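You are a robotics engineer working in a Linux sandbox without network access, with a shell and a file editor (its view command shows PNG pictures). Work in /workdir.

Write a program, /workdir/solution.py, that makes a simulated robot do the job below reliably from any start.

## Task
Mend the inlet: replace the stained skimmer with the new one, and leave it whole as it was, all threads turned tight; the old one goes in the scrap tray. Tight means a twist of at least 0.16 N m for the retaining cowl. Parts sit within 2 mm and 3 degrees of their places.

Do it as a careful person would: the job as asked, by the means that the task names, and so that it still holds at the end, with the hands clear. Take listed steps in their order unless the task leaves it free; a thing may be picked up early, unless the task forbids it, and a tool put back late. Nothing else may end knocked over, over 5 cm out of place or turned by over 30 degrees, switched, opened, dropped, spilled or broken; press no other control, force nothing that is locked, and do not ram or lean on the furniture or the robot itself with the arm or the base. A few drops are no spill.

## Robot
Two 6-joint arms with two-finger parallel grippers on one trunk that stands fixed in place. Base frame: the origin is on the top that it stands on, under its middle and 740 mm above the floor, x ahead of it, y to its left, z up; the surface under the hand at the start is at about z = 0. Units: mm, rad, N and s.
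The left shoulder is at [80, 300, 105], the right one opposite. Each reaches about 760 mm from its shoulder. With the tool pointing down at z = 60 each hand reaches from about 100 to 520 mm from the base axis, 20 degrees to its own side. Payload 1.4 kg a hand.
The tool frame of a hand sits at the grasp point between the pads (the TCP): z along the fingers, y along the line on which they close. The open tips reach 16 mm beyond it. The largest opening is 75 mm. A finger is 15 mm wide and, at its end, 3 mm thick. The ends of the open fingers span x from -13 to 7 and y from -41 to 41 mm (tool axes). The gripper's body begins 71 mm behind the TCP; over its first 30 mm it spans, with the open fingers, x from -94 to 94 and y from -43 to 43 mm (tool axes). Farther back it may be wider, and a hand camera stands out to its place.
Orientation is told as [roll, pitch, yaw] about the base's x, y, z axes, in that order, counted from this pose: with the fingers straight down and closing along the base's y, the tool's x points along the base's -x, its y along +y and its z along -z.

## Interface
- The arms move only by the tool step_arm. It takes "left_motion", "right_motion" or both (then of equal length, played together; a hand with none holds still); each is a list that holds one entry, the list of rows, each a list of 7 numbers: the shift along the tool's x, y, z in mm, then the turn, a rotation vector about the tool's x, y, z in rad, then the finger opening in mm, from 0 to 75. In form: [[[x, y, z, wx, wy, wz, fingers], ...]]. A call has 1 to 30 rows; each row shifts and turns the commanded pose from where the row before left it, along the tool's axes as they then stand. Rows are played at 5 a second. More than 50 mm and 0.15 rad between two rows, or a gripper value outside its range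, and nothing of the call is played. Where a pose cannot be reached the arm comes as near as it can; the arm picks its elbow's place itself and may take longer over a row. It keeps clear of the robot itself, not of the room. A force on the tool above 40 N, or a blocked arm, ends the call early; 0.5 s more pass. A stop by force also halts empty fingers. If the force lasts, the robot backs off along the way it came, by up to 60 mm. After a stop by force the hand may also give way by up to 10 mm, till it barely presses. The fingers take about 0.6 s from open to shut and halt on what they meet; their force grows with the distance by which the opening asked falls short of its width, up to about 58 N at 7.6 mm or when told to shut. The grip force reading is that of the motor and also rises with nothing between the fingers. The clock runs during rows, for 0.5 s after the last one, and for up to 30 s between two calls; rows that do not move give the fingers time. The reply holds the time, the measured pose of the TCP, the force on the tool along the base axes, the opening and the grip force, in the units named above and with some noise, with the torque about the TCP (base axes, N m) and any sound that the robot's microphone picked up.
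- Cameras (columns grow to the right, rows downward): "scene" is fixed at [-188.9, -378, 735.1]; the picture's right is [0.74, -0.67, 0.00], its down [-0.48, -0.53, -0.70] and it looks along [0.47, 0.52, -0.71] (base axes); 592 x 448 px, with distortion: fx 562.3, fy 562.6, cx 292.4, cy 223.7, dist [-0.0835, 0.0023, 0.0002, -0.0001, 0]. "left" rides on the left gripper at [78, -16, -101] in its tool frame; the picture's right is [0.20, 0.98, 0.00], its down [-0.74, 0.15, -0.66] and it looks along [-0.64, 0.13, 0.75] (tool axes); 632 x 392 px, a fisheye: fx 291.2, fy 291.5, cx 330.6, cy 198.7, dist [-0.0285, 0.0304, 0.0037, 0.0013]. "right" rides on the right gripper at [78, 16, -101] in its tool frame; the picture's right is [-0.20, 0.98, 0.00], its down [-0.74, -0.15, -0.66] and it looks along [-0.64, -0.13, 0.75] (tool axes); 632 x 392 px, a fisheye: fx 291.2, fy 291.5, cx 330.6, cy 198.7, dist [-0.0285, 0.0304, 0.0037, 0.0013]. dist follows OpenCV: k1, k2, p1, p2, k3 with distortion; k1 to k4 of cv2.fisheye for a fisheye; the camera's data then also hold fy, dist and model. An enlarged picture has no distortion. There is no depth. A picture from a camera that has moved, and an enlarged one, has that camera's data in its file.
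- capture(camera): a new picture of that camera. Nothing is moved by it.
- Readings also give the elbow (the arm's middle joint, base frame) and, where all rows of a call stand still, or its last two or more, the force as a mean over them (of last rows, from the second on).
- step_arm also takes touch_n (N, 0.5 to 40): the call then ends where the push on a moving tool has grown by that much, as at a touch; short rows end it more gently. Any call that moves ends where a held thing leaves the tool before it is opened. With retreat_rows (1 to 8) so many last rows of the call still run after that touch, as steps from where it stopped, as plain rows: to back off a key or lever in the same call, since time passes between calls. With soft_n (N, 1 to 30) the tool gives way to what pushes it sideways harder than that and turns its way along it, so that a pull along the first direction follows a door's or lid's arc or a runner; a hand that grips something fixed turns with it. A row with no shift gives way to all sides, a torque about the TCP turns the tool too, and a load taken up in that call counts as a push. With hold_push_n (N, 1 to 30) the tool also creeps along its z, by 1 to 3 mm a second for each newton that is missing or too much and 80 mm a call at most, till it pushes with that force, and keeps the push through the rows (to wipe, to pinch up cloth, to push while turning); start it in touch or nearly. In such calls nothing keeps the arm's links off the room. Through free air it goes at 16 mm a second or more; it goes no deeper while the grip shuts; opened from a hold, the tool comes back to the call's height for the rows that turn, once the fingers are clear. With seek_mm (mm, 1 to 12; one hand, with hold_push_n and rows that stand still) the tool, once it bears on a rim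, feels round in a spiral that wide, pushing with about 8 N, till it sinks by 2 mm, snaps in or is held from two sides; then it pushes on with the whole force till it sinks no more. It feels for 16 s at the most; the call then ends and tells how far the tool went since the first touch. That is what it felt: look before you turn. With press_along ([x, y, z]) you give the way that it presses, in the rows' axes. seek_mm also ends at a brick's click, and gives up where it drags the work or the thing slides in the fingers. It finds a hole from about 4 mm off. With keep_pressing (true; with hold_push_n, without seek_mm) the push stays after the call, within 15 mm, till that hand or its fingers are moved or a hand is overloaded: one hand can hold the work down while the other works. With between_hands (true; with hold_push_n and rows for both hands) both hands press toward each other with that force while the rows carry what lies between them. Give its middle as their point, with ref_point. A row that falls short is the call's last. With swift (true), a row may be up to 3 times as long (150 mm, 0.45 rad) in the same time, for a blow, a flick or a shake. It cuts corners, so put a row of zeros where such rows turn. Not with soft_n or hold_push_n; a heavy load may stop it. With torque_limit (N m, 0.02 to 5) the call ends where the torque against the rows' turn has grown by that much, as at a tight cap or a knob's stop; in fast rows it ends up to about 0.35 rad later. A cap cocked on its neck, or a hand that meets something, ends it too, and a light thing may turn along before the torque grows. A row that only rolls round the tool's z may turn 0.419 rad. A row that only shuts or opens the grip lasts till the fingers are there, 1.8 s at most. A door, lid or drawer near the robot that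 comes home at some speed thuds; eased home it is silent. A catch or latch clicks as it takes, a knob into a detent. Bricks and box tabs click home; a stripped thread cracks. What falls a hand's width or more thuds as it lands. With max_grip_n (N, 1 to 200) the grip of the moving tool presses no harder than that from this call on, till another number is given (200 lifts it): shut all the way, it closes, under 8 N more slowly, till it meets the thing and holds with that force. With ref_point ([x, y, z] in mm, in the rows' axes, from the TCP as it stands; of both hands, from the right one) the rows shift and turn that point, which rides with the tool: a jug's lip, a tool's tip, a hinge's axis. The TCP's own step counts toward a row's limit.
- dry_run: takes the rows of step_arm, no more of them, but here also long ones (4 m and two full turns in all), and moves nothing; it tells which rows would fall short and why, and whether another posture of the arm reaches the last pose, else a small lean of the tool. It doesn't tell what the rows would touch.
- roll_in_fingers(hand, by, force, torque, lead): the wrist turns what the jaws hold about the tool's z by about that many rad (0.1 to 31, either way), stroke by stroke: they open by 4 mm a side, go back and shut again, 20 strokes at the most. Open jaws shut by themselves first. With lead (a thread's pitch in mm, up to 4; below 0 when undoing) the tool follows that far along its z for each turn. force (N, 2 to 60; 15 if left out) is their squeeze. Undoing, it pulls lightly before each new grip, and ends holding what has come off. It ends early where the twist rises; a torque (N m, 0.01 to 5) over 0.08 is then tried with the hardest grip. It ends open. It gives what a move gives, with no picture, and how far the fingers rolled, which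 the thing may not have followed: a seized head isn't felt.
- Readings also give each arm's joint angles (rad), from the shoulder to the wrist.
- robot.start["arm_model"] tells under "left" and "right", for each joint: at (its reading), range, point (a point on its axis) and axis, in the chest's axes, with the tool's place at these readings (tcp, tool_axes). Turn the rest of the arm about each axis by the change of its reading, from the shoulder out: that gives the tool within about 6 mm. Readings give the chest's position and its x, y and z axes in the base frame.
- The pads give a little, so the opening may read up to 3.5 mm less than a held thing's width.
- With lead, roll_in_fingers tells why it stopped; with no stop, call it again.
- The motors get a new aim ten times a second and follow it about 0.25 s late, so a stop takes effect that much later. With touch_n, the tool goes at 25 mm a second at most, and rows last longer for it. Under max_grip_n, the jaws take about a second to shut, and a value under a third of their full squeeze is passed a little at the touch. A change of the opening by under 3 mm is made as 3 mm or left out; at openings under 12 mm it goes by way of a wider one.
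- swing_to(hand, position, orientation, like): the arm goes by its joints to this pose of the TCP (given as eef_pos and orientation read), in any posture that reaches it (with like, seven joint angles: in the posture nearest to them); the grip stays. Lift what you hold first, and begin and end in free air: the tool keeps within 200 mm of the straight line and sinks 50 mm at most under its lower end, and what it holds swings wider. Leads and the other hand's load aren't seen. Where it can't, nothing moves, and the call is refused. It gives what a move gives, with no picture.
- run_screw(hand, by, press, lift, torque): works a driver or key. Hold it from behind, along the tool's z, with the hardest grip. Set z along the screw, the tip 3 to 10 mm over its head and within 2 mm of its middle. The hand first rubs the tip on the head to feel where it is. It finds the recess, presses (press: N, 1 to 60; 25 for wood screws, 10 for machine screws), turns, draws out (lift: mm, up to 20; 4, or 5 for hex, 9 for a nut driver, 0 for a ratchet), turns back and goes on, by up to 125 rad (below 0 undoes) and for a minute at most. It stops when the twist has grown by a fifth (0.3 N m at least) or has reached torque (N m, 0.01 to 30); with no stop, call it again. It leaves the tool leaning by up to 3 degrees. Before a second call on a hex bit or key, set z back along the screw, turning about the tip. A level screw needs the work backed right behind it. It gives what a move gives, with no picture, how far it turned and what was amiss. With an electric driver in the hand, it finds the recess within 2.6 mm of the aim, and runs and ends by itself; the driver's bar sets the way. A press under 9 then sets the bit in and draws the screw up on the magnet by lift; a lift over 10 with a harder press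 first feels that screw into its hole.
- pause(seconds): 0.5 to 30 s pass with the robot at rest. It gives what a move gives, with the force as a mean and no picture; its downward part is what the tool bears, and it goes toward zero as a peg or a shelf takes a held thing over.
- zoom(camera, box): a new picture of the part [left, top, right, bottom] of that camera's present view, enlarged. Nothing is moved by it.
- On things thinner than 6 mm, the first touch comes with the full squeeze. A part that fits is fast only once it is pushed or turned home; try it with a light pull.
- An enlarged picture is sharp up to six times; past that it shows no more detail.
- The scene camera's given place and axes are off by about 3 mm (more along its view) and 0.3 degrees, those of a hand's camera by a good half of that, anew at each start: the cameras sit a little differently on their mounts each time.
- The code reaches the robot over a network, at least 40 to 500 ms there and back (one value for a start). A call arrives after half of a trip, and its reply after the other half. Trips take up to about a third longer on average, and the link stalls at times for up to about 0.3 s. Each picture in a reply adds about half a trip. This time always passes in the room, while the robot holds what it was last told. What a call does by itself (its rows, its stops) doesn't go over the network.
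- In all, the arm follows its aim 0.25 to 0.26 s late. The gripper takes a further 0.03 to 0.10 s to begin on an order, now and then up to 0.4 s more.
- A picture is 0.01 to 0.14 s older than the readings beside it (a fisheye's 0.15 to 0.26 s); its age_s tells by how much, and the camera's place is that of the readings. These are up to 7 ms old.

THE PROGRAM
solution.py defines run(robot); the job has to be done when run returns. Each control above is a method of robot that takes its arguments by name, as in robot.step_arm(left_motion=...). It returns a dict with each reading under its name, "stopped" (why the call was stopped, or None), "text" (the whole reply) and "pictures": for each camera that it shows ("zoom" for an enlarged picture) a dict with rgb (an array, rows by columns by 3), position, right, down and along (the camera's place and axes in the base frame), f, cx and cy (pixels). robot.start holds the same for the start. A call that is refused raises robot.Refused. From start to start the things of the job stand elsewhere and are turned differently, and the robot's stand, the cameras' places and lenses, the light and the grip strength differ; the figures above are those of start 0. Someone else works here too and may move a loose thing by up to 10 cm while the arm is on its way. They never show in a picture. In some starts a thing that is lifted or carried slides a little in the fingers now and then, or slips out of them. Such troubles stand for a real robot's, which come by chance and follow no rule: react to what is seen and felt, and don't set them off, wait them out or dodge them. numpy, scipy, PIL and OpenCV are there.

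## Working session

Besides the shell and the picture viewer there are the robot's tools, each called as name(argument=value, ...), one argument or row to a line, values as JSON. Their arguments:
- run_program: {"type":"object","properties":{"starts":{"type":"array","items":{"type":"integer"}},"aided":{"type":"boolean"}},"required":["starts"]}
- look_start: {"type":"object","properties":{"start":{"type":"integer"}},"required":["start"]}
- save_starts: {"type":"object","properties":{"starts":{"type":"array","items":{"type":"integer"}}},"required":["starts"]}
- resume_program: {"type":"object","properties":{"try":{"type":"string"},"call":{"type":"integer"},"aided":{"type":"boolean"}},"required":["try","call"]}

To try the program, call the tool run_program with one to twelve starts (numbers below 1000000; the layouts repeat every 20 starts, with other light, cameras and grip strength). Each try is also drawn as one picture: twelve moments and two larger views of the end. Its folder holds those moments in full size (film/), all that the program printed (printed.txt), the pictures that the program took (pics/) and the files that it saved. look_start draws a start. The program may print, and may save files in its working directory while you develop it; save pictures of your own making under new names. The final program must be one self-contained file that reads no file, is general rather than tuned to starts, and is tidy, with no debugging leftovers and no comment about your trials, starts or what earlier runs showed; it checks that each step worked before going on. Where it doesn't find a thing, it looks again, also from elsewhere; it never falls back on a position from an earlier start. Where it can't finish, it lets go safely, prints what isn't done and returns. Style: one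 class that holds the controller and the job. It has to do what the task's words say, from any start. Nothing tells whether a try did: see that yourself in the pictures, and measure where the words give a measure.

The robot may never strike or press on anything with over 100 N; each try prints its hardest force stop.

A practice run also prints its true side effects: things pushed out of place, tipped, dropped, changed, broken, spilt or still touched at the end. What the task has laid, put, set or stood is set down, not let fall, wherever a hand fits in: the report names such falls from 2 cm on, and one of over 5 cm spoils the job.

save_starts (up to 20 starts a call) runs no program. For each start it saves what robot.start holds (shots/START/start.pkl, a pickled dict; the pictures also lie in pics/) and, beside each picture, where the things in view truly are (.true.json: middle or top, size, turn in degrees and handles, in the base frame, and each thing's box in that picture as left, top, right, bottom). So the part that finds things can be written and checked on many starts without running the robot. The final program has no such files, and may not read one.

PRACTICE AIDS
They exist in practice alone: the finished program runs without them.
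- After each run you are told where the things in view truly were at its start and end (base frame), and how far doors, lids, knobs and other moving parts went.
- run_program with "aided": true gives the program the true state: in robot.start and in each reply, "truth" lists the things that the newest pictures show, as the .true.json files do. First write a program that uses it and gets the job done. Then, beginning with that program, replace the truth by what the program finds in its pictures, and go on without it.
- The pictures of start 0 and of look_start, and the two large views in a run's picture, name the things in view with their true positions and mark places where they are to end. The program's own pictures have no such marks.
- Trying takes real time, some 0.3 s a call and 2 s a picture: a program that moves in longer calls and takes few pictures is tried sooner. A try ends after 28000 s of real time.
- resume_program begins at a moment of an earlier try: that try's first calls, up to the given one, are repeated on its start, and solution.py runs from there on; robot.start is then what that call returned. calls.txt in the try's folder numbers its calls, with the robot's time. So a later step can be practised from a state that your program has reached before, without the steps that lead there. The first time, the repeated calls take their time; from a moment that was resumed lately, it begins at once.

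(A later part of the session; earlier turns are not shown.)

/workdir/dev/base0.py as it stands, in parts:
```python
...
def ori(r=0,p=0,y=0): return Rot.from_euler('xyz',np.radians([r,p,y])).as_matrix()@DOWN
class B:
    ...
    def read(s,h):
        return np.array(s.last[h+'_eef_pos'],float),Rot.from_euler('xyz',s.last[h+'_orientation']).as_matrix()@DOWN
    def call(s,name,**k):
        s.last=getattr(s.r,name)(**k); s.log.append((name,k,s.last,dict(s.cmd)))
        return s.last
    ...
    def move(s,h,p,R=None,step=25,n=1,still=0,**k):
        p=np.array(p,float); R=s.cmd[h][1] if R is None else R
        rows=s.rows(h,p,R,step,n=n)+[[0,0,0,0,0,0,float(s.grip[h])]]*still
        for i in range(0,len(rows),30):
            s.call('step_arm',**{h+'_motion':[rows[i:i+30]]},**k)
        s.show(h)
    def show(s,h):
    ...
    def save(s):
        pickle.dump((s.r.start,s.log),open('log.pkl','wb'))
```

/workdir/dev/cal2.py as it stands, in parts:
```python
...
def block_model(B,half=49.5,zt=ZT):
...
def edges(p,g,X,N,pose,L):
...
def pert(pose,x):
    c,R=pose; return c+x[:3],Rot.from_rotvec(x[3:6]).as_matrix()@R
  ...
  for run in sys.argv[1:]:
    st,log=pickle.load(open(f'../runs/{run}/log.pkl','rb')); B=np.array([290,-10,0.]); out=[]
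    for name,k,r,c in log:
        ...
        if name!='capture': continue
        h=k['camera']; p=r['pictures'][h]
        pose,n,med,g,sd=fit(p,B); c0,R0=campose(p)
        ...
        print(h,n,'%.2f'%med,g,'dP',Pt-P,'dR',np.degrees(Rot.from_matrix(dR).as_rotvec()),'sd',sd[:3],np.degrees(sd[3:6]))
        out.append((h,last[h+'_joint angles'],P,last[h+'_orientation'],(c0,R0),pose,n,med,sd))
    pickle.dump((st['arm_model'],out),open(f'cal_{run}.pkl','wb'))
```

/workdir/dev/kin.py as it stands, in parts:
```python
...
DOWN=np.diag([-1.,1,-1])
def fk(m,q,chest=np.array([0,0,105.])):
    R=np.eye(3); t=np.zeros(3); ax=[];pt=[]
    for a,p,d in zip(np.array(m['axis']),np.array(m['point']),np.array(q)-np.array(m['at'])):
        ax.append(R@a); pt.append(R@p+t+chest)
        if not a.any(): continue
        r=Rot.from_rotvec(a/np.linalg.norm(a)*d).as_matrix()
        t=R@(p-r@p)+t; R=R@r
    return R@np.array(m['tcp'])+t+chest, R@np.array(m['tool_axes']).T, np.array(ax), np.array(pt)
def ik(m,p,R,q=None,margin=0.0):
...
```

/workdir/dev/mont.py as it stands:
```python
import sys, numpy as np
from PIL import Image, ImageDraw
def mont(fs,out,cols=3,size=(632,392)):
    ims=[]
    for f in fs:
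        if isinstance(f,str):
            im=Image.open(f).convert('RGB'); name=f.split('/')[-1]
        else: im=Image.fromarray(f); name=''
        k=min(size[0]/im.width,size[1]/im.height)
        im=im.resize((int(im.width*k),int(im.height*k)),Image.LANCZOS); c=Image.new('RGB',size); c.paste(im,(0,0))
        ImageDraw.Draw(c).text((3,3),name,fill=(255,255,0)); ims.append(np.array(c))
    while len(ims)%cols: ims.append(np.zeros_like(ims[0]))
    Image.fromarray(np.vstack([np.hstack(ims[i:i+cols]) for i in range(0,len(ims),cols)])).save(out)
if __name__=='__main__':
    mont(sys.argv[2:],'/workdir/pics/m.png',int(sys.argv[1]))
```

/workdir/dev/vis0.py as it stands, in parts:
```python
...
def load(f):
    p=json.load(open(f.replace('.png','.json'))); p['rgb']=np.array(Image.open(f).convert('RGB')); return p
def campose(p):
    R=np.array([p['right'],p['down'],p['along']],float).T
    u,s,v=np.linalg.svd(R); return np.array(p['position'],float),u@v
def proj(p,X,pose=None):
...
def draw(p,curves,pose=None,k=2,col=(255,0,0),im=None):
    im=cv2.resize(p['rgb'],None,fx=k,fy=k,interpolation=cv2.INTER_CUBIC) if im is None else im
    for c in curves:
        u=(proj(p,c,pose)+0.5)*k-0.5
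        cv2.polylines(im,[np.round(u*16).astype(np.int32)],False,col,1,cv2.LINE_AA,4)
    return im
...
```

```bash
cd /workdir/dev; cat > cal3.py <<'E'
from vis0 import *
from kin import *
import sys
for run in sys.argv[1:]:
    M,out=pickle.load(open(f'cal_{run}.pkl','rb'))
    for h in('left','right'):
        D=[o for o in out if o[0]==h]
        def pred(x,o,mode):
            q=np.array(o[1]); P,R,ax,pt=fk(M[h],q)
            dq=np.zeros(7); dq[[0,1,3,4,5,6]]=x[:6]
            # gravity torque proxy
            com=[(pt[1]+pt[3])/2,(pt[3]+pt[4])/2,pt[5],pt[6]+R[:,2]*60]; m=[1.2,1.0,0.7,0.9]
            for k,j in enumerate((1,3,4)):
                tau=sum(mm*np.cross(c-pt[j],[0,0,-9.81e-3])@ax[j] for c,mm in list(zip(com,m))[k:])
                dq[j]+=x[12+k]*tau*mode
            P2,R2,_,_=fk(M[h],q+dq); dR=R2@R.T
            c0,R0=o[4]; c=P2+dR@(c0-P)+R2@x[6:9]; Rc=R2@Rot.from_rotvec(x[9:12]).as_matrix()@R2.T@dR@R0
            return c,Rc
        for mode in(0,1):
            def res(x):
                r=[]
                for o in D:
                    c,Rc=pred(x,o,mode); ct,Rt=o[5]; B=np.array([290,-10,30])
                    r.append(np.r_[(B-c)@Rc-(B-ct)@Rt,np.degrees(Rot.from_matrix(Rc@Rt.T).as_rotvec())*2])
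                return np.r_[np.ravel(r),x[:6]/0.05*.5,x[6:9]/2*.5,x[9:12]/0.004*.5,x[12:]/0.02*.5]
            s=least_squares(res,np.zeros(15)); r=s.fun[:6*len(D)].reshape(-1,6); r[:,3:]/=2
            print(run,h,mode,'dq',np.degrees(s.x[:6]),'cam',s.x[6:9],np.degrees(s.x[9:12]),'k',np.degrees(s.x[12:]),'rms',r.std(0))
        if h=='left': print(np.c_[r,np.sign(np.diff(np.array([o[1] for o in D]),axis=0,prepend=0))[:,[0,1,3,4,5,6]]])
E
python3 cal3.py 004_start0 004_start4
```

```text
004_start0 left 0 dq [-0.23  0.32  0.99 -0.33  1.16  0.79] cam [ 1.24 -1.97 -2.23] [-0.45 -0.76  0.05] k [0. 0. 0.] rms [0.64 0.77 0.65 0.71 0.62 0.19]
004_start0 left 1 dq [-0.23  0.98 -0.58 -0.13  1.17  0.78] cam [ 1.43 -1.92 -1.35] [-0.42 -0.81  0.05] k [-0.07  0.22  0.18] rms [0.61 0.7  0.67 0.69 0.62 0.19]
[[-0.25  0.57 -0.12 -1.15  1.15 -0.    1.    1.    1.    1.    1.    1.  ]
 [ 0.16  0.15  0.08 -0.16 -0.35  0.15  1.   -1.    1.   -1.   -1.    1.  ]
 [ 0.19  0.2   0.53 -0.35 -0.26 -0.04  1.    1.   -1.    1.    1.   -1.  ]
 [-0.25  0.54 -0.09 -0.69 -0.08 -0.01 -1.    1.   -1.   -1.   -1.   -1.  ]
 [-0.17 -0.4  -1.78 -0.19 -0.34  0.37 -1.   -1.    1.   -1.   -1.   -1.  ]
 [ 0.09  1.42  0.12  0.2  -0.8  -0.19  1.    1.   -1.    1.   -1.   -1.  ]
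 [ 0.06  0.42 -0.25 -0.7  -0.47  0.04  1.    1.   -1.   -1.    1.   -1.  ]
 [ 0.4   0.8  -0.55  0.55 -0.88  0.23  1.   -1.    1.   -1.   -1.   -1.  ]
 [-0.47 -0.46 -0.9   0.46 -0.7   0.44 -1.    1.   -1.    1.   -1.   -1.  ]
 [-1.53  0.03 -0.46  0.85  0.72  0.03 -1.    1.   -1.    1.    1.   -1.  ]
 [ 0.63 -1.05  0.26  0.77  0.51  0.16  1.    1.    1.   -1.   -1.    1.  ]
 [ 0.07 -0.38  0.16  1.55  0.97  0.08  1.    1.   -1.    1.    1.    1.  ]
 [ 1.21 -0.22  0.5  -0.05  0.16  0.01  1.   -1.    1.   -1.   -1.   -1.  ]
 [-0.42 -0.96  0.58 -0.04  0.37 -0.02  1.    1.   -1.    1.    1.   -1.  ]
 [-0.6   0.56  1.14 -0.6   0.36 -0.06 -1.    1.    1.    1.    1.   -1.  ]
 [ 0.77 -1.22  0.64 -0.63  0.66 -0.35  1.   -1.    1.   -1.   -1.   -1.  ]]
004_start0 right 0 dq [ 1.56 -0.18  1.55 -2.56  2.   -0.61] cam [ 1.39  0.31 -2.04] [-0.16 -0.73 -0.  ] k [0. 0. 0.] rms [0.51 0.65 0.97 0.47 0.75 0.16]
004_start0 right 1 dq [ 1.56 -1.13  2.02 -2.73  2.   -0.61] cam [ 1.02  0.66 -2.23] [-0.08 -0.65 -0.01] k [ 0.09 -0.03 -0.1 ] rms [0.5  0.58 0.8  0.48 0.78 0.16]
004_start4 left 0 dq [0.18 0.43 0.51 0.01 2.61 2.11] cam [ 2.42 -2.55 -1.28] [-0.71 -0.62  0.05] k [0. 0. 0.] rms [0.67 0.77 0.65 0.62 0.56 0.18]
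004_start4 left 1 dq [ 0.19  0.78 -0.6   0.1   2.61  2.12] cam [ 2.46 -2.58 -0.14] [-0.69 -0.64  0.05] k [-0.04  0.15  0.42] rms [0.61 0.73 0.57 0.62 0.56 0.18]
[[-0.31  0.49  0.21 -0.81  0.82  0.04  1.    1.    1.    1.    1.    1.  ]
 [ 0.11 -0.41  0.53 -0.16 -0.19  0.15  1.   -1.    1.   -1.   -1.    1.  ]
 [-0.03  0.23  0.47 -0.27 -0.09  0.13  1.    1.   -1.    1.    1.   -1.  ]
 [-0.43  0.34  0.12 -0.64 -0.44 -0.16 -1.    1.   -1.   -1.   -1.   -1.  ]
 [-0.16 -0.69 -1.26 -0.33 -0.46  0.2  -1.   -1.    1.   -1.   -1.   -1.  ]
 [ 0.32  1.49 -0.15 -0.08 -0.7  -0.14  1.    1.   -1.    1.   -1.   -1.  ]
 [-0.2   0.19 -0.12 -0.56 -0.17  0.11  1.    1.   -1.   -1.    1.   -1.  ]
 [ 0.54  0.91 -0.56  0.68 -0.7   0.13  1.   -1.    1.   -1.   -1.   -1.  ]
 [-0.01 -0.38 -0.53  0.42 -0.82  0.37 -1.    1.   -1.    1.   -1.   -1.  ]
 [-1.36 -0.08 -0.83  0.83  0.66 -0.02 -1.    1.   -1.    1.    1.   -1.  ]
 [ 0.41 -0.03  0.16  0.68  0.37  0.17  1.    0.    1.   -1.   -1.    1.  ]
 [ 0.42 -1.61 -0.5   1.48  0.59  0.1   1.    1.   -1.    1.    1.    1.  ]
 [ 0.95  0.03  0.56  0.2   0.32  0.05  1.   -1.    1.   -1.   -1.   -1.  ]
 [-0.69 -0.39  0.31 -0.06  0.36  0.06  1.    1.   -1.    1.    1.   -1.  ]
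 [-0.72  0.75  0.86 -0.54  0.36 -0.06 -1.    1.    1.    1.    1.   -1.  ]
 [ 1.05 -0.97  0.6  -0.48  0.98 -0.44  1.   -1.    1.   -1.   -1.   -1.  ]]
004_start4 right 0 dq [-0.24 -0.01  2.08 -1.47 -1.32 -0.57] cam [ 1.83  1.3  -4.02] [-0.26 -0.77 -0.03] k [0. 0. 0.] rms [0.45 0.7  0.93 0.43 0.65 0.13]
004_start4 right 1 dq [-0.24 -1.29  3.39 -1.8  -1.33 -0.56] cam [ 1.33  1.77 -4.15] [-0.13 -0.66 -0.05] k [ 0.12 -0.17  0.13] rms [0.4  0.47 0.75 0.45 0.7  0.13]
```

```bash
cd /workdir/dev; cat > cal4.py <<'E'
from cal2 import *
import sys
def cowl_model(B):
    a=np.linspace(0,2*np.pi,48,endpoint=False); n=np.c_[np.cos(a),np.sin(a),0*a]
    return B+[0,0,93]+15.6*n,n
for run in sys.argv[1:]:
    st,log=pickle.load(open(f'../runs/{run}/log.pkl','rb')); B=np.array([290,-10,0.])
    M,out=pickle.load(open(f'cal_{run}.pkl','rb'))
    pics=[r['pictures'][k['camera']] for name,k,r,c in log if name=='capture']
    D=[]
    for p,o in zip(pics,out):
        pose=o[5]; g=gaussian_filter(p['rgb'][...,0].astype(float),0.7)
        X,N,K=block_model(B); c=pose[0]; vis=np.ones(len(X),bool)
        for z in np.linspace(31,95,20):
            t=(z-X[:,2])/(c[2]-X[:,2]); Q=X+t[:,None]*(c-X); vis&=np.hypot(*(Q[:,:2]-B[:2]).T)>30
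        X,N,K=X[vis],N[vis],K[vis]
        e,n,ok=edges(p,g,X,N,pose,2.5)
        near=((c-X)*N).sum(1)<0
        K=np.where((K==1)&near,2,K)
        X2,N2=cowl_model(B); e2,n2,ok2=edges(p,gaussian_filter(p['rgb'][...,2].astype(float),0.7),X2,N2,pose,6)
        D.append((p,pose,np.r_[X[ok],X2[ok2]],np.r_[N[ok],N2[ok2]],np.r_[K[ok],np.full(ok2.sum(),3)],np.r_[e[ok],e2[ok2]],np.r_[n[ok],n2[ok2]],o))
    for h in('left','right'):
        d=[x for x in D if x[7][0]==h]
        def res(x):
            r=[]
            G=x[:12]
            for i,(p,pose,X,N,K,e,n,o) in enumerate(d):
                Y=X+N*G[K][:,None]; Y[:,2]+=np.r_[0,G[4:7]][K]
                Y[K==0,:2]+=np.sign(X[K==0,:2]-B[:2])*G[7]
                q=dict(p); q['f']=p['f']*(1+G[8]/100); q['fy']=p['fy']*(1+G[8]/100); q['cx']=p['cx']+G[9]; q['cy']=p['cy']+G[10]; q['dist']=np.array(p['dist'])+[G[11]/100,0,0,0]
                r.append(((proj(q,Y,pert(pose,x[12+6*i:18+6*i]*[1,1,1,.01,.01,.01]))-e)*n).sum(1))
            return np.r_[np.concatenate(r),G*[0,0,0,0,.3,.3,.3,30,.1,.1,.1,.1]]
        s=least_squares(res,np.zeros(12+6*len(d)),loss='soft_l1',f_scale=0.2,max_nfev=25)
        print(run,h,'dr',s.x[:4],'dz',s.x[4:7],'hole',s.x[7],'intr',s.x[8:12],'med',np.median(np.abs(s.fun)))
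        for i,x in enumerate(d):
            j=[k for k,o in enumerate(out) if o is x[7]][0]; o=list(out[j]); o[5]=pert(x[1],s.x[12+6*i:18+6*i]*[1,1,1,.01,.01,.01]); out[j]=o
    pickle.dump((M,out),open(f'cal_{run}b.pkl','wb'))
E
time python3 cal4.py 004_start0 004_start4; python3 cal3.py 004_start0b 004_start4b | grep -v '^ *\['
```

```text
004_start0 left dr [ 0.01  0.11 -0.06 -0.03] dz [-0.85 -1.64 -2.  ] hole -0.0015617580553233508 intr [0.38 1.45 4.42 0.27] med 0.10993525282644534
004_start0 right dr [ 0.01  0.04  0.16 -0.01] dz [-1.   -2.22 -2.16] hole -0.0008015009531862154 intr [ 0.17 -0.06  1.59 -0.07] med 0.09900887678694209
004_start4 left dr [ 0.04  0.07 -0.02  0.03] dz [-0.93 -1.69 -1.58] hole 0.00013246234510066345 intr [1.77 2.52 8.59 0.54] med 0.11209593761000225
004_start4 right dr [0.1  0.06 0.32 0.04] dz [-1.18 -2.44 -1.54] hole 0.00015787942056172448 intr [1.27 0.69 8.03 0.4 ] med 0.09792670768211417
004_start0b left 0 dq [-0.06  0.52  0.74 -0.14  1.38  0.99] cam [-1.08 -0.01 -4.59] [-0.38 -0.72  0.  ] k [0. 0. 0.] rms [0.64 0.76 0.65 0.17 0.12 0.13]
004_start0b left 1 dq [-0.05  0.83  0.25 -0.14  1.38  1.  ] cam [-1.08 -0.03 -3.36] [-0.36 -0.75  0.  ] k [-0.04  0.04  0.62] rms [0.61 0.68 0.59 0.14 0.12 0.13]
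004_start0b right 0 dq [ 1.54 -0.58  1.91 -2.75  1.98 -0.61] cam [-0.06 -0.01 -1.81] [-0.22 -0.59  0.  ] k [0. 0. 0.] rms [0.56 0.57 0.86 0.21 0.21 0.11]
004_start0b right 1 dq [ 1.55 -1.77  2.19 -2.99  1.97 -0.6 ] cam [-0.57  0.4  -1.56] [-0.11 -0.47 -0.01] k [0.11 0.   0.15] rms [0.5  0.57 0.68 0.2  0.25 0.11]
004_start4b left 0 dq [ 0.41  0.72 -0.06  0.5   2.89  2.44] cam [ 1.5  -0.22 -6.4 ] [-0.77 -1.07 -0.01] k [0. 0. 0.] rms [0.69 0.76 0.5  0.25 0.24 0.1 ]
004_start4b left 1 dq [ 0.43  0.55 -0.16  0.35  2.89  2.46] cam [ 1.28 -0.37 -4.8 ] [-0.77 -1.06 -0.01] k [ 0.01 -0.02  0.94] rms [0.63 0.69 0.38 0.2  0.22 0.1 ]
004_start4b right 0 dq [-0.19 -0.31  2.03 -1.29 -1.19 -0.56] cam [ 0.54  1.01 -6.36] [-0.34 -1.37 -0.03] k [0. 0. 0.] rms [0.44 0.73 0.72 0.19 0.19 0.09]
004_start4b right 1 dq [-0.19 -2.08  2.2  -1.68 -1.21 -0.53] cam [-0.25  1.65 -5.92] [-0.15 -1.21 -0.05] k [0.16 0.04 0.3 ] rms [0.39 0.57 0.48 0.15 0.21 0.11]
real	0m18.361s
user	0m28.213s
sys	0m0.292s
```

```bash
cd /workdir/dev; sed -i 's/G\*\[0,0,0,0,.3,.3,.3,30,.1,.1,.1,.1\]/G*[0,0,0,0,.1,.1,.1,30,30,30,30,30]/' cal4.py; sed -i 's/^ZT=30./ZT=32./' cal2.py; python3 cal2.py 004_start0 004_start4 >/dev/null; python3 cal4.py 004_start0 004_start4; python3 cal3.py 004_start0b 004_start4b | cut -c1-200 | awk 'NR<=20 || !/^ *\[/'
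```

```text
004_start0 left dr [ 0.    0.19 -0.02  0.02] dz [-0.72 -1.72 -0.48] hole -0.030179168326843357 intr [ 0.  0.  0. -0.] med 0.10036005434709123
004_start0 right dr [0.01 0.01 0.18 0.01] dz [-1.07 -2.28 -0.23] hole 0.0001376557328741741 intr [ 0.  0.  0. -0.] med 0.09356695914510514
004_start4 left dr [ 0.05  0.17 -0.    0.13] dz [-0.41 -2.08 -0.73] hole 0.04886262974689802 intr [ 0.  0.  0. -0.] med 0.11749132506627485
004_start4 right dr [0.1  0.07 0.31 0.09] dz [-0.94 -2.63 -0.38] hole 0.03302846873539736 intr [ 0.  0.  0. -0.] med 0.09299505726546124
004_start0b left 0 dq [-0.09  0.52  0.44  0.14  1.34  0.83] cam [-1.02 -0.55 -3.44] [-0.09 -0.19  0.02] k [0. 0. 0.] rms [0.63 0.77 0.65 0.14 0.1  0.13]
004_start0b left 1 dq [-0.08  0.85 -0.12  0.16  1.34  0.83] cam [-1.   -0.56 -2.34] [-0.07 -0.21  0.02] k [-0.04  0.05  0.51] rms [0.6  0.7  0.62 0.11 0.11 0.14]
[[-0.18  0.77 -0.8  -0.12  0.   -0.06  1.    1.    1.    1.    1.    1.  ]
 [ 0.17  0.34 -0.44 -0.24  0.19  0.2   1.   -1.    1.   -1.   -1.    1.  ]
 [ 0.48  0.21  0.08 -0.06 -0.04 -0.07  1.    1.   -1.    1.    1.   -1.  ]
 [-0.05  0.58 -0.69 -0.04 -0.05  0.06 -1.    1.   -1.   -1.   -1.   -1.  ]
 [-0.06 -0.75 -1.21 -0.05  0.16  0.3  -1.   -1.    1.   -1.   -1.   -1.  ]
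 [ 0.21  1.25  0.18 -0.05  0.14 -0.16  1.    1.   -1.    1.   -1.   -1.  ]
 [ 0.03  0.48 -0.58 -0.04 -0.1  -0.01  1.    1.   -1.   -1.    1.   -1.  ]
 [ 0.15  0.35  0.87  0.07  0.19  0.07  1.   -1.    1.   -1.   -1.   -1.  ]
 [-0.54 -0.42 -0.21 -0.1   0.23  0.25 -1.    1.   -1.    1.   -1.   -1.  ]
 [-1.44  0.36 -0.34  0.01 -0.06  0.06 -1.    1.   -1.    1.    1.   -1.  ]
 [ 0.44 -0.54  0.04 -0.29  0.06 -0.02  1.    1.    1.   -1.   -1.    1.  ]
 [-0.07  0.02  0.39 -0.12 -0.04  0.    1.    1.   -1.    1.    1.    1.  ]
 [ 1.29 -0.29  0.78 -0.06  0.23 -0.09  1.   -1.    1.   -1.   -1.   -1.  ]
 [-0.38 -0.88  0.37  0.04  0.07  0.05  1.    1.   -1.    1.    1.   -1.  ]
 [-0.77  0.3   0.84  0.21 -0.02  0.1  -1.    1.    1.    1.    1.   -1.  ]
 [ 0.69 -1.64  0.64 -0.04  0.03 -0.22  1.   -1.    1.   -1.   -1.   -1.  ]]
004_start0b right 0 dq [ 1.53 -0.55  1.49 -2.38  1.96 -0.63] cam [-0.22 -0.03 -1.75] [-0.28 -0.3   0.  ] k [0. 0. 0.] rms [0.53 0.56 0.87 0.22 0.2  0.11]
004_start0b right 1 dq [ 1.53 -1.73  1.77 -2.62  1.96 -0.62] cam [-0.72  0.38 -1.62] [-0.17 -0.19 -0.01] k [0.11 0.01 0.08] rms [0.5  0.56 0.67 0.22 0.24 0.11]
004_start4b left 0 dq [0.37 0.45 0.16 0.34 2.84 2.2 ] cam [ 1.04 -1.37 -2.27] [-0.4  -0.24  0.02] k [0. 0. 0.] rms [0.64 0.77 0.65 0.17 0.11 0.13]
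004_start4b left 1 dq [0.38 0.81 0.44 0.28 2.85 2.21] cam [ 1.05 -1.4  -0.96] [-0.38 -0.27  0.02] k [-0.04 -0.1   0.77] rms [0.58 0.72 0.52 0.14 0.13 0.13]
004_start4b right 0 dq [-0.25 -0.35  1.91 -1.2  -1.29 -0.56] cam [ 0.47  0.97 -3.58] [-0.38 -0.38 -0.03] k [0. 0. 0.] rms [0.4  0.64 0.68 0.15 0.13 0.09]
004_start4b right 1 dq [-0.25 -1.78  2.   -1.49 -1.3  -0.53] cam [-0.16  1.49 -3.44] [-0.24 -0.25 -0.04] k [0.13 0.05 0.1 ] rms [0.38 0.49 0.49 0.13 0.15 0.09]
```

```bash
cd /workdir/dev; sed -i 's/^        s.show(h)$/        if "out of reach" in s.last["text"] or s.last["stopped"]: s.show(h); s.cmd[h]=s.read(h)/' base0.py; python3 - <<'E'
from kin import *
exec(open('base0.py').read())
M=pickle.load(open('../shots/0/start.pkl','rb'))['arm_model']
R=Rot.from_euler('x',40,degrees=True).as_matrix()@ori(0,0,90)
print(ik(M['right'],np.array([180,-70,50.]),R,margin=0.05))
for y in(0,-90): print(ik(M['left'],np.array([170,90,60.]),ori(0,0,y),margin=0.05))
E
cat base0.py > ../solution.py; cat >> ../solution.py <<'E'
def zoom_at(b,h,P,half):
    p=b.call('capture',camera=h)['pictures'][h]
    d=np.array(P)-p['position']; Y=np.array([d@p['right'],d@p['down'],d@p['along']]); r=np.hypot(*Y[:2]); t=np.arctan2(r,Y[2])
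    u=np.array([p['cx'],p['cy']])+p['f']*t*Y[:2]/r
    b.call('zoom',camera=h,box=[float(u[0]-half),float(u[1]-half),float(u[0]+half),float(u[1]+half)])
def run(robot):
    b=B(robot)
    b.move('left',[250,290,135],ori())
    b.move('left',[170,120,120],ori())
    b.move('left',[170,90,60],ori())
    b.move('right',[250,-290,135],ori())
    b.move('right',[180,-150,100],ori(0,0,80))
    b.move('right',[180,-70,50],Rot.from_euler('x',40,degrees=True).as_matrix()@ori(0,0,90))
    for y,g in((0,75),(0,38),(-45,38),(-90,38),(-90,75),(-90,0)):
        b.grip['left']=g
        b.move('left',[170,90,60],ori(0,0,y),still=4)
        zoom_at(b,'right',[170,90,80],65)
    b.save()
E
```

```text
(array([ 0.92, -0.4 ,  0.  ,  2.54,  0.41,  1.17, -0.53]), np.float64(0.00048199433502951473))
(array([ 0.94, -0.01,  0.  ,  2.1 ,  1.05,  1.57,  0.94]), np.float64(0.006554438287456881))
(array([ 1.16,  0.05,  0.  ,  2.03,  1.06,  1.57, -0.41]), np.float64(0.00019479773764484535))
```

run_program(
  starts=[0],
  aided=true,
)

```text
start 0: the program ran to its end; ended at 27 s after 24 calls; force stops 0; side effects: none; picture: runs/005_start0/film.png
truly, at the start (base frame, mm): new skimmer middle [265.0, 184.0, 15.0], turned -12.0 degrees; gas cone middle [290.0, -10.0, 95.0], turned -90.0 degrees; retaining cowl middle [290.0, -10.0, 64.0], turned -90.0 degrees; scrap tray top [274.0, -166.0, 4.0], turned -98.0 degrees; yellow duster middle [408.0, 396.0, 17.0], its own corners [[301.0, 466.0, 1.0], [304.0, 364.0, 1.0], [497.0, 387.0, 1.0], [448.0, 505.0, 1.0]], 33% lying open; scrap tray middle [274.0, -166.0, 8.0], turned -98.0 degrees; spares tray middle [260.0, 166.0, 8.0], turned -81.0 degrees; ion inlet leaflet middle [533.0, -14.0, 133.0], turned -107.0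 degrees; inlet block middle [290.0, -10.0, 24.0], turned -90.0 degrees
truly, at the end (base frame, mm): new skimmer middle [265.0, 184.0, 15.0], turned -12.0 degrees; retaining cowl middle [290.0, -10.0, 64.0], turned -90.0 degrees; spares tray middle [260.0, 166.0, 8.0], turned -81.0 degrees; inlet block middle [290.0, -10.0, 24.0], turned -90.0 degrees; scrap tray middle [274.0, -166.0, 8.0], turned -98.0 degrees; ion inlet leaflet middle [533.0, -14.0, 133.0], turned -107.0 degrees; yellow duster middle [408.0, 396.0, 17.0], its own corners [[301.0, 466.0, 1.0], [304.0, 364.0, 1.0], [497.0, 387.0, 1.0], [448.0, 505.0, 1.0]], 33% lying open
```

```bash
cd /workdir; python3 - <<'E'
import sys,glob; sys.path.insert(0,'dev')
from mont import mont
from PIL import Image
import numpy as np
fs=sorted(glob.glob('runs/005_start0/pics/*zoom.png'))
mont([(255*(np.array(Image.open(f).convert('RGB'))/255.)**0.6).astype(np.uint8) for f in fs],'pics/m.png',3,(560,560))
E
```

```text
(no output)
```

View /workdir/pics/m.png

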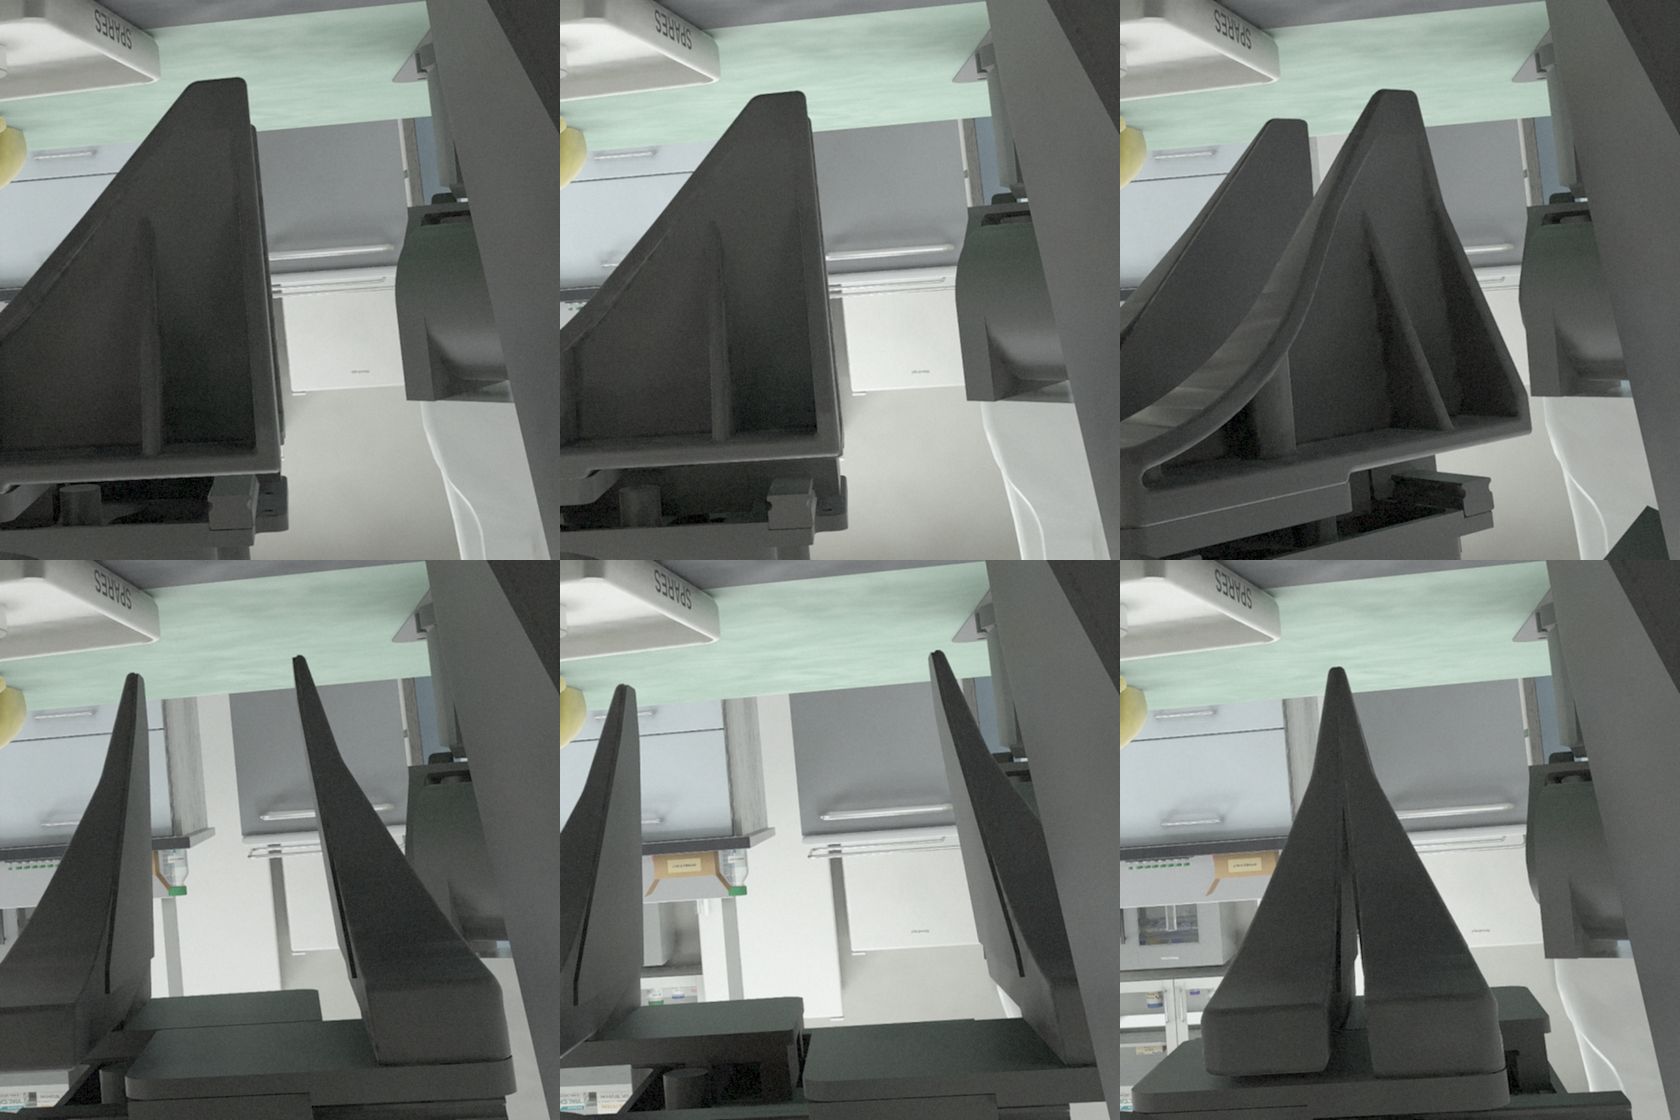

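```bash
cd /workdir/dev; python3 - <<'E'
from kin import *
from vis0 import *
st,log=pickle.load(open('../runs/004_start4/log.pkl','rb'))
for name,k,r,c in log[::9]:
    if name=='step_arm':
        h='left' if 'left_motion' in k else 'right'
        P,R,_,_=fk(st['arm_model'][h],r[h+'_joint angles'],np.array(st['chest position'])); print(P-r[h+'_eef_pos'])
    else: print(r.keys())
# fingertips at the start
from mont import mont
ims=[]
for s in (0,2,3,5,6,13):
    d=pickle.load(open(f'../shots/{s}/start.pkl','rb'))
    for h in('left','right'):
        p=d['pictures'][h]; ims.append(cv2.resize(p['rgb'][120:220,200:460],None,fx=2.4,fy=2.4,interpolation=cv2.INTER_CUBIC))
mont(ims,'../pics/m.png',3,(624,240))
E
```

```text
[ 0.16 -0.17  0.04]
dict_keys(['stopped', 'text', 'taken', 'pictures'])
[ 0.18 -0.16  0.18]
dict_keys(['stopped', 'text', 'taken', 'pictures'])
[ 0.01 -0.11  0.23]
dict_keys(['stopped', 'text', 'taken', 'pictures'])
[-0.17 -0.04  0.17]
dict_keys(['stopped', 'text', 'taken', 'pictures'])
```

View /workdir/pics/m.png

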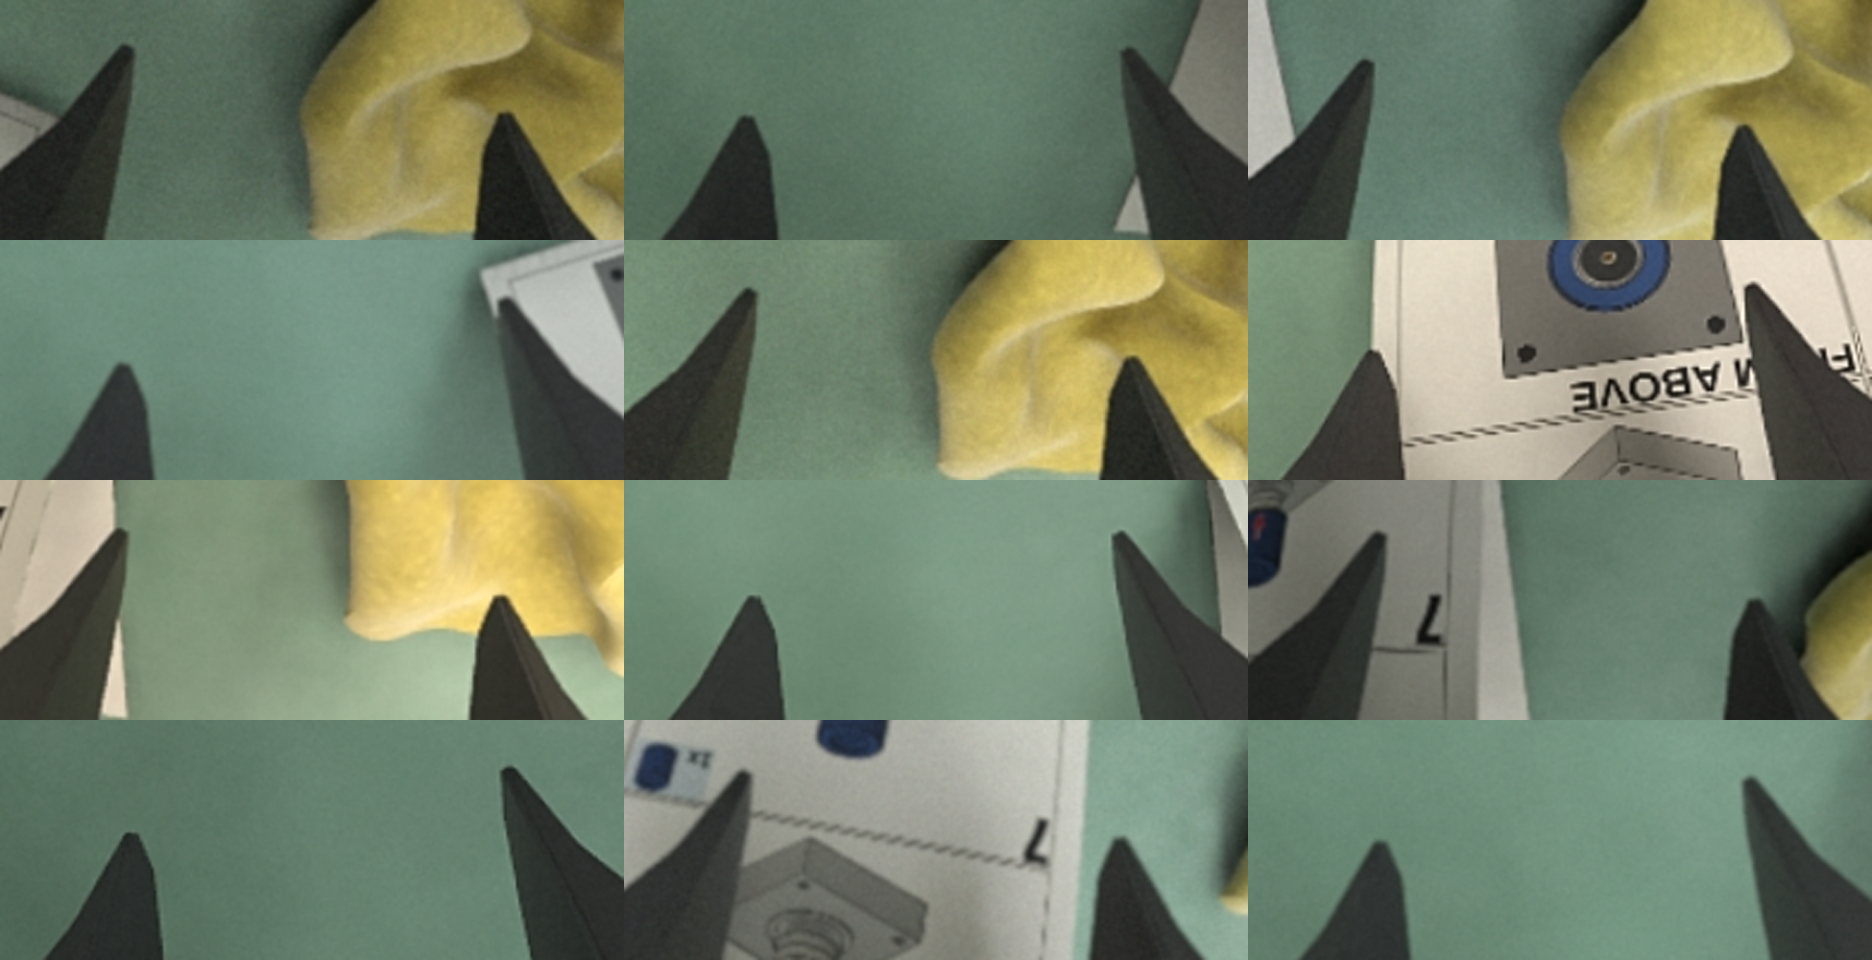

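save_starts(
  starts=[20,21,22,23,24,25,26,27,28,29,30,31,32,33,34,35,36,37,38,39],
)

```text
shots/20: start.pkl, pics/000_scene.true.json, pics/000_right.true.json, pics/000_left.true.json
shots/21: start.pkl, pics/000_scene.true.json, pics/000_right.true.json, pics/000_left.true.json
shots/22: start.pkl, pics/000_scene.true.json, pics/000_right.true.json, pics/000_left.true.json
shots/23: start.pkl, pics/000_scene.true.json, pics/000_right.true.json, pics/000_left.true.json
shots/24: start.pkl, pics/000_scene.true.json, pics/000_right.true.json, pics/000_left.true.json
shots/25: start.pkl, pics/000_scene.true.json, pics/000_right.true.json, pics/000_left.true.json
shots/26: start.pkl, pics/000_scene.true.json, pics/000_right.true.json, pics/000_left.true.json
shots/27: start.pkl, pics/000_scene.true.json, pics/000_right.true.json, pics/000_left.true.json
shots/28: start.pkl, pics/000_scene.true.json, pics/000_right.true.json, pics/000_left.true.json
shots/29: start.pkl, pics/000_scene.true.json, pics/000_right.true.json, pics/000_left.true.json
shots/30: start.pkl, pics/000_scene.true.json, pics/000_right.true.json, pics/000_left.true.json
shots/31: start.pkl, pics/000_scene.true.json, pics/000_right.true.json, pics/000_left.true.json
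shots/32: start.pkl, pics/000_scene.true.json, pics/000_right.true.json, pics/000_left.true.json
shots/33: start.pkl, pics/000_scene.true.json, pics/000_right.true.json, pics/000_left.true.json
shots/34: start.pkl, pics/000_scene.true.json, pics/000_right.true.json, pics/000_left.true.json
shots/35: start.pkl, pics/000_scene.true.json, pics/000_right.true.json, pics/000_left.true.json
shots/36: start.pkl, pics/000_scene.true.json, pics/000_right.true.json, pics/000_left.true.json
shots/37: start.pkl, pics/000_scene.true.json, pics/000_right.true.json, pics/000_left.true.json
shots/38: start.pkl, pics/000_scene.true.json, pics/000_right.true.json, pics/000_left.true.json
shots/39: start.pkl, pics/000_scene.true.json, pics/000_right.true.json, pics/000_left.true.json
```

```bash
cd /workdir/dev; cat > fing.py <<'E'
from vis0 import *
from kin import DOWN
from mont import mont
V=np.array([[7.5,46,-10],[7.3,40.0,14.5],[6.5,38.5,16],[6,37.5,16],[-4,37.5,16],[-27,37.5,-14]],float)
SEG=[(0,1,10),(1,2,2),(3,4,5),(4,5,12)]
def model(V):
    X=[];T=[]
    for s in(1,-1):
        W=V*[1,s,1]
        for a,b,n in SEG:
            t=np.linspace(0.2,0.8,n) if n<6 else np.linspace(0.1,0.9,n)
            X.append(W[a]+t[:,None]*(W[b]-W[a])); T.append(np.tile(s*(W[b]-W[a])/np.linalg.norm(W[b]-W[a]),(n,1)))
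    return np.vstack(X),np.vstack(T)
def edges(p,g,X,T,pose,L):
    u=proj(p,X,pose); t=proj(p,X+0.2*T,pose)-u; t/=np.linalg.norm(t,axis=1)[:,None]; n=np.c_[-t[:,1],t[:,0]]
    s=np.arange(-L,L+.01,0.25); P=u[:,None]+s[None,:,None]*n[:,None]
    v=map_coordinates(g,[P[...,1],P[...,0]],order=1,cval=np.nan)
    d=np.nan_to_num(np.gradient(v,axis=1)*4,nan=-1); i=d.argmax(1); ok=(i>1)&(i<len(s)-2)
    i=np.clip(i,2,len(s)-3); r=np.arange(len(X))
    w=np.clip(d-0.5*d[r,i][:,None],0,None)*(np.abs(s[None]-s[i][:,None])<2)
    off=(w*s).sum(1)/(w.sum(1)+1e-9)
    return u+off[:,None]*n,n,ok&(d[r,i]>5)
D=[]
for s in range(40):
    d=pickle.load(open(f'../shots/{s}/start.pkl','rb'))
    for h in('left','right'):
        p=d['pictures'][h]; R=Rot.from_euler('xyz',d[h+'_orientation']).as_matrix()@DOWN; c,Rc=campose(p)
        D.append([p,(R.T@(c-d[h+'_eef_pos']),R.T@Rc),gaussian_filter(p['rgb'][...,1].astype(float),0.7),np.zeros(3),h])
for h in('left','right'):
    A=np.array([np.r_[x[1][0],Rot.from_matrix(x[1][1]).as_rotvec()*100] for x in D if x[4]==h]); print(h,A.mean(0),A.std(0))
for it,L in enumerate((9,6,4,2.5,2.5)):
    X,T=model(V); E=[]
    for x in D:
        p,(c,R),g,t,h=x
        e,n,ok=edges(p,g,X,T,(c+t,R),L)
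        r=least_squares(lambda t:np.r_[((proj(p,X[ok],(c+t,R))-e[ok])*n[ok]).sum(1),t*0.05],t,loss='soft_l1',f_scale=0.3); x[3]=r.x; E.append((e,n,ok))
    mean=np.mean([x[3] for x in D],0); V=V-mean
    for x in D: x[3]=x[3]-mean
    def res(v):
        X,T=model(V+v.reshape(-1,3))
        return np.r_[np.concatenate([((proj(x[0],X[ok],(x[1][0]+x[3],x[1][1]))-e[ok])*n[ok]).sum(1) for x,(e,n,ok) in zip(D,E)]),v*1.0]
    r=least_squares(res,np.zeros(V.size),loss='soft_l1',f_scale=0.3); V=V+r.x.reshape(-1,3)
    print(it,mean,np.median(np.abs(r.fun)),np.std([x[3] for x in D],0),np.min([e[2].sum() for e in E]))
print(V)
ims=[draw(x[0],[V*[1,s,1] for s in(1,-1)],(x[1][0]+x[3],x[1][1]),4)[480:880,800:1840] for x in D[:4]]
mont(ims,'../pics/m.png',2,(780,300))
print(np.abs([x[3] for x in D]).max(0))
E
python3 fing.py
```

```text
left [  77.68  -15.94 -100.46  -59.97  -48.82  130.39] [0.58 0.45 0.18 0.12 0.11 0.11]
right [  77.52   16.14 -101.58  -51.52  -63.26  168.99] [0.63 0.73 0.19 0.14 0.11 0.11]
0 [1.78 0.48 0.26] 0.8413350299976747 [1.48 1.28 1.67] 41
1 [ 0.18  0.47 -0.11] 0.783577568773953 [1.49 1.26 1.63] 52
2 [0.11 0.46 0.02] 0.7794265076714194 [1.48 1.26 1.63] 46
3 [ 0.13  0.47 -0.04] 0.7932457096798641 [1.48 1.26 1.64] 38
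4 [ 0.11  0.47 -0.04] 0.79962160964811 [1.48 1.26 1.64] 40
[[  5.27  45.31  -9.94]
 [  5.79  40.23  15.63]
 [  4.59  36.31  15.92]
 [  3.64  37.93  16.72]
 [ -5.99  37.43  15.29]
 [-31.6   38.51 -12.35]]
[3.27 4.07 4.75]
```

View /workdir/pics/m.png

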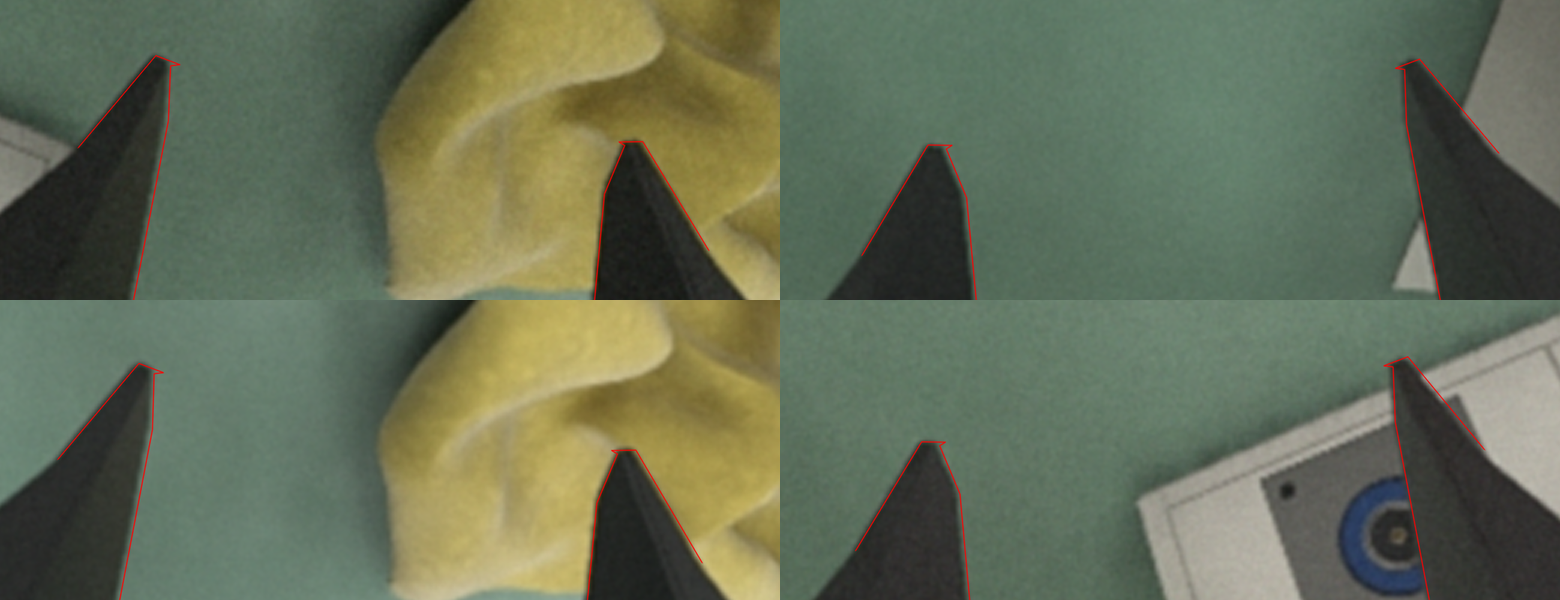

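```bash
cd /workdir/dev; sed -i 's/mean=np.mean(\[x\[3\] for x in D\],0); V=V-mean/mean=np.mean([x[3] for x in D],0); print(mean,[np.mean([x[3] for x in D if x[4]==h],0) for h in ("left","right")]); mean[1]=0; V=V-mean/' fing.py; python3 fing.py; python3 - <<'E'
from vis0 import *
from kin import DOWN
for run in('004_start0','004_start4'):
  st,log=pickle.load(open(f'../runs/{run}/log.pkl','rb'))
  for h in('left','right'):
    A=[]; last=st
    for name,k,r,c in [('capture',{'camera':h},st,0)]+log:
        if name=='step_arm': last=r
        elif k['camera']==h:
            R=Rot.from_euler('xyz',last[h+'_orientation']).as_matrix()@DOWN; c,Rc=campose(r['pictures'][h])
            A.append(np.r_[R.T@(c-last[h+'_eef_pos']),Rot.from_matrix(R.T@Rc).as_rotvec()*100])
    print(h,A[0],np.mean(A[1:],0),np.std(A[1:],0))
E
```

```text
left [  77.68  -15.94 -100.46  -59.97  -48.82  130.39] [0.58 0.45 0.18 0.12 0.11 0.11]
right [  77.52   16.14 -101.58  -51.52  -63.26  168.99] [0.63 0.73 0.19 0.14 0.11 0.11]
[1.78 0.48 0.26] [array([1.57, 0.54, 0.12]), array([2.  , 0.42, 0.4 ])]
0 [1.78 0.   0.26] 0.16488242017075405 [1.48 1.28 1.67] 41
[ 0.07  0.46 -0.08] [array([-0.16,  0.51, -0.28]), array([0.3 , 0.41, 0.13])]
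1 [ 0.07  0.   -0.08] 0.11631446310599106 [1.48 1.26 1.63] 51
[-0.    0.47  0.01] [array([-0.23,  0.52, -0.21]), array([0.23, 0.41, 0.22])]
2 [-0.    0.    0.01] 0.11042901893652697 [1.47 1.26 1.64] 44
[-0.    0.47  0.  ] [array([-0.23,  0.52, -0.21]), array([0.23, 0.41, 0.22])]
3 [-0.  0.  0.] 0.10864812593381246 [1.47 1.26 1.64] 43
[-0.    0.47 -0.  ] [array([-0.23,  0.52, -0.22]), array([0.23, 0.41, 0.21])]
4 [-0.  0. -0.] 0.10900073464112425 [1.47 1.26 1.64] 43
[[  6.07  44.62 -10.66]
 [  6.06  40.11  14.84]
 [  5.39  38.57  15.96]
 [  4.21  37.72  16.03]
 [ -5.84  37.28  14.78]
 [-31.01  38.1  -13.89]]
[3.27 3.7  4.75]
left [  77.73  -15.25 -100.47  -59.83  -48.79  130.4 ] [  78.05  -15.7  -100.51  -59.99  -48.82  130.29] [0.44 0.51 0.18 0.09 0.07 0.06]
right [  77.45   16.77 -101.51  -51.54  -63.31  168.91] [  77.16   16.69 -101.61  -51.45  -63.27  168.9 ] [0.41 0.52 0.23 0.12 0.07 0.07]
left [  77.71  -15.42 -100.69  -59.98  -48.87  130.28] [  77.91  -15.64 -100.5   -60.    -48.83  130.42] [0.52 0.43 0.18 0.11 0.07 0.06]
right [  77.15   16.67 -101.35  -51.72  -63.22  169.03] [  76.99   16.47 -101.63  -51.57  -63.24  169.03] [0.33 0.66 0.13 0.07 0.09 0.06]
```

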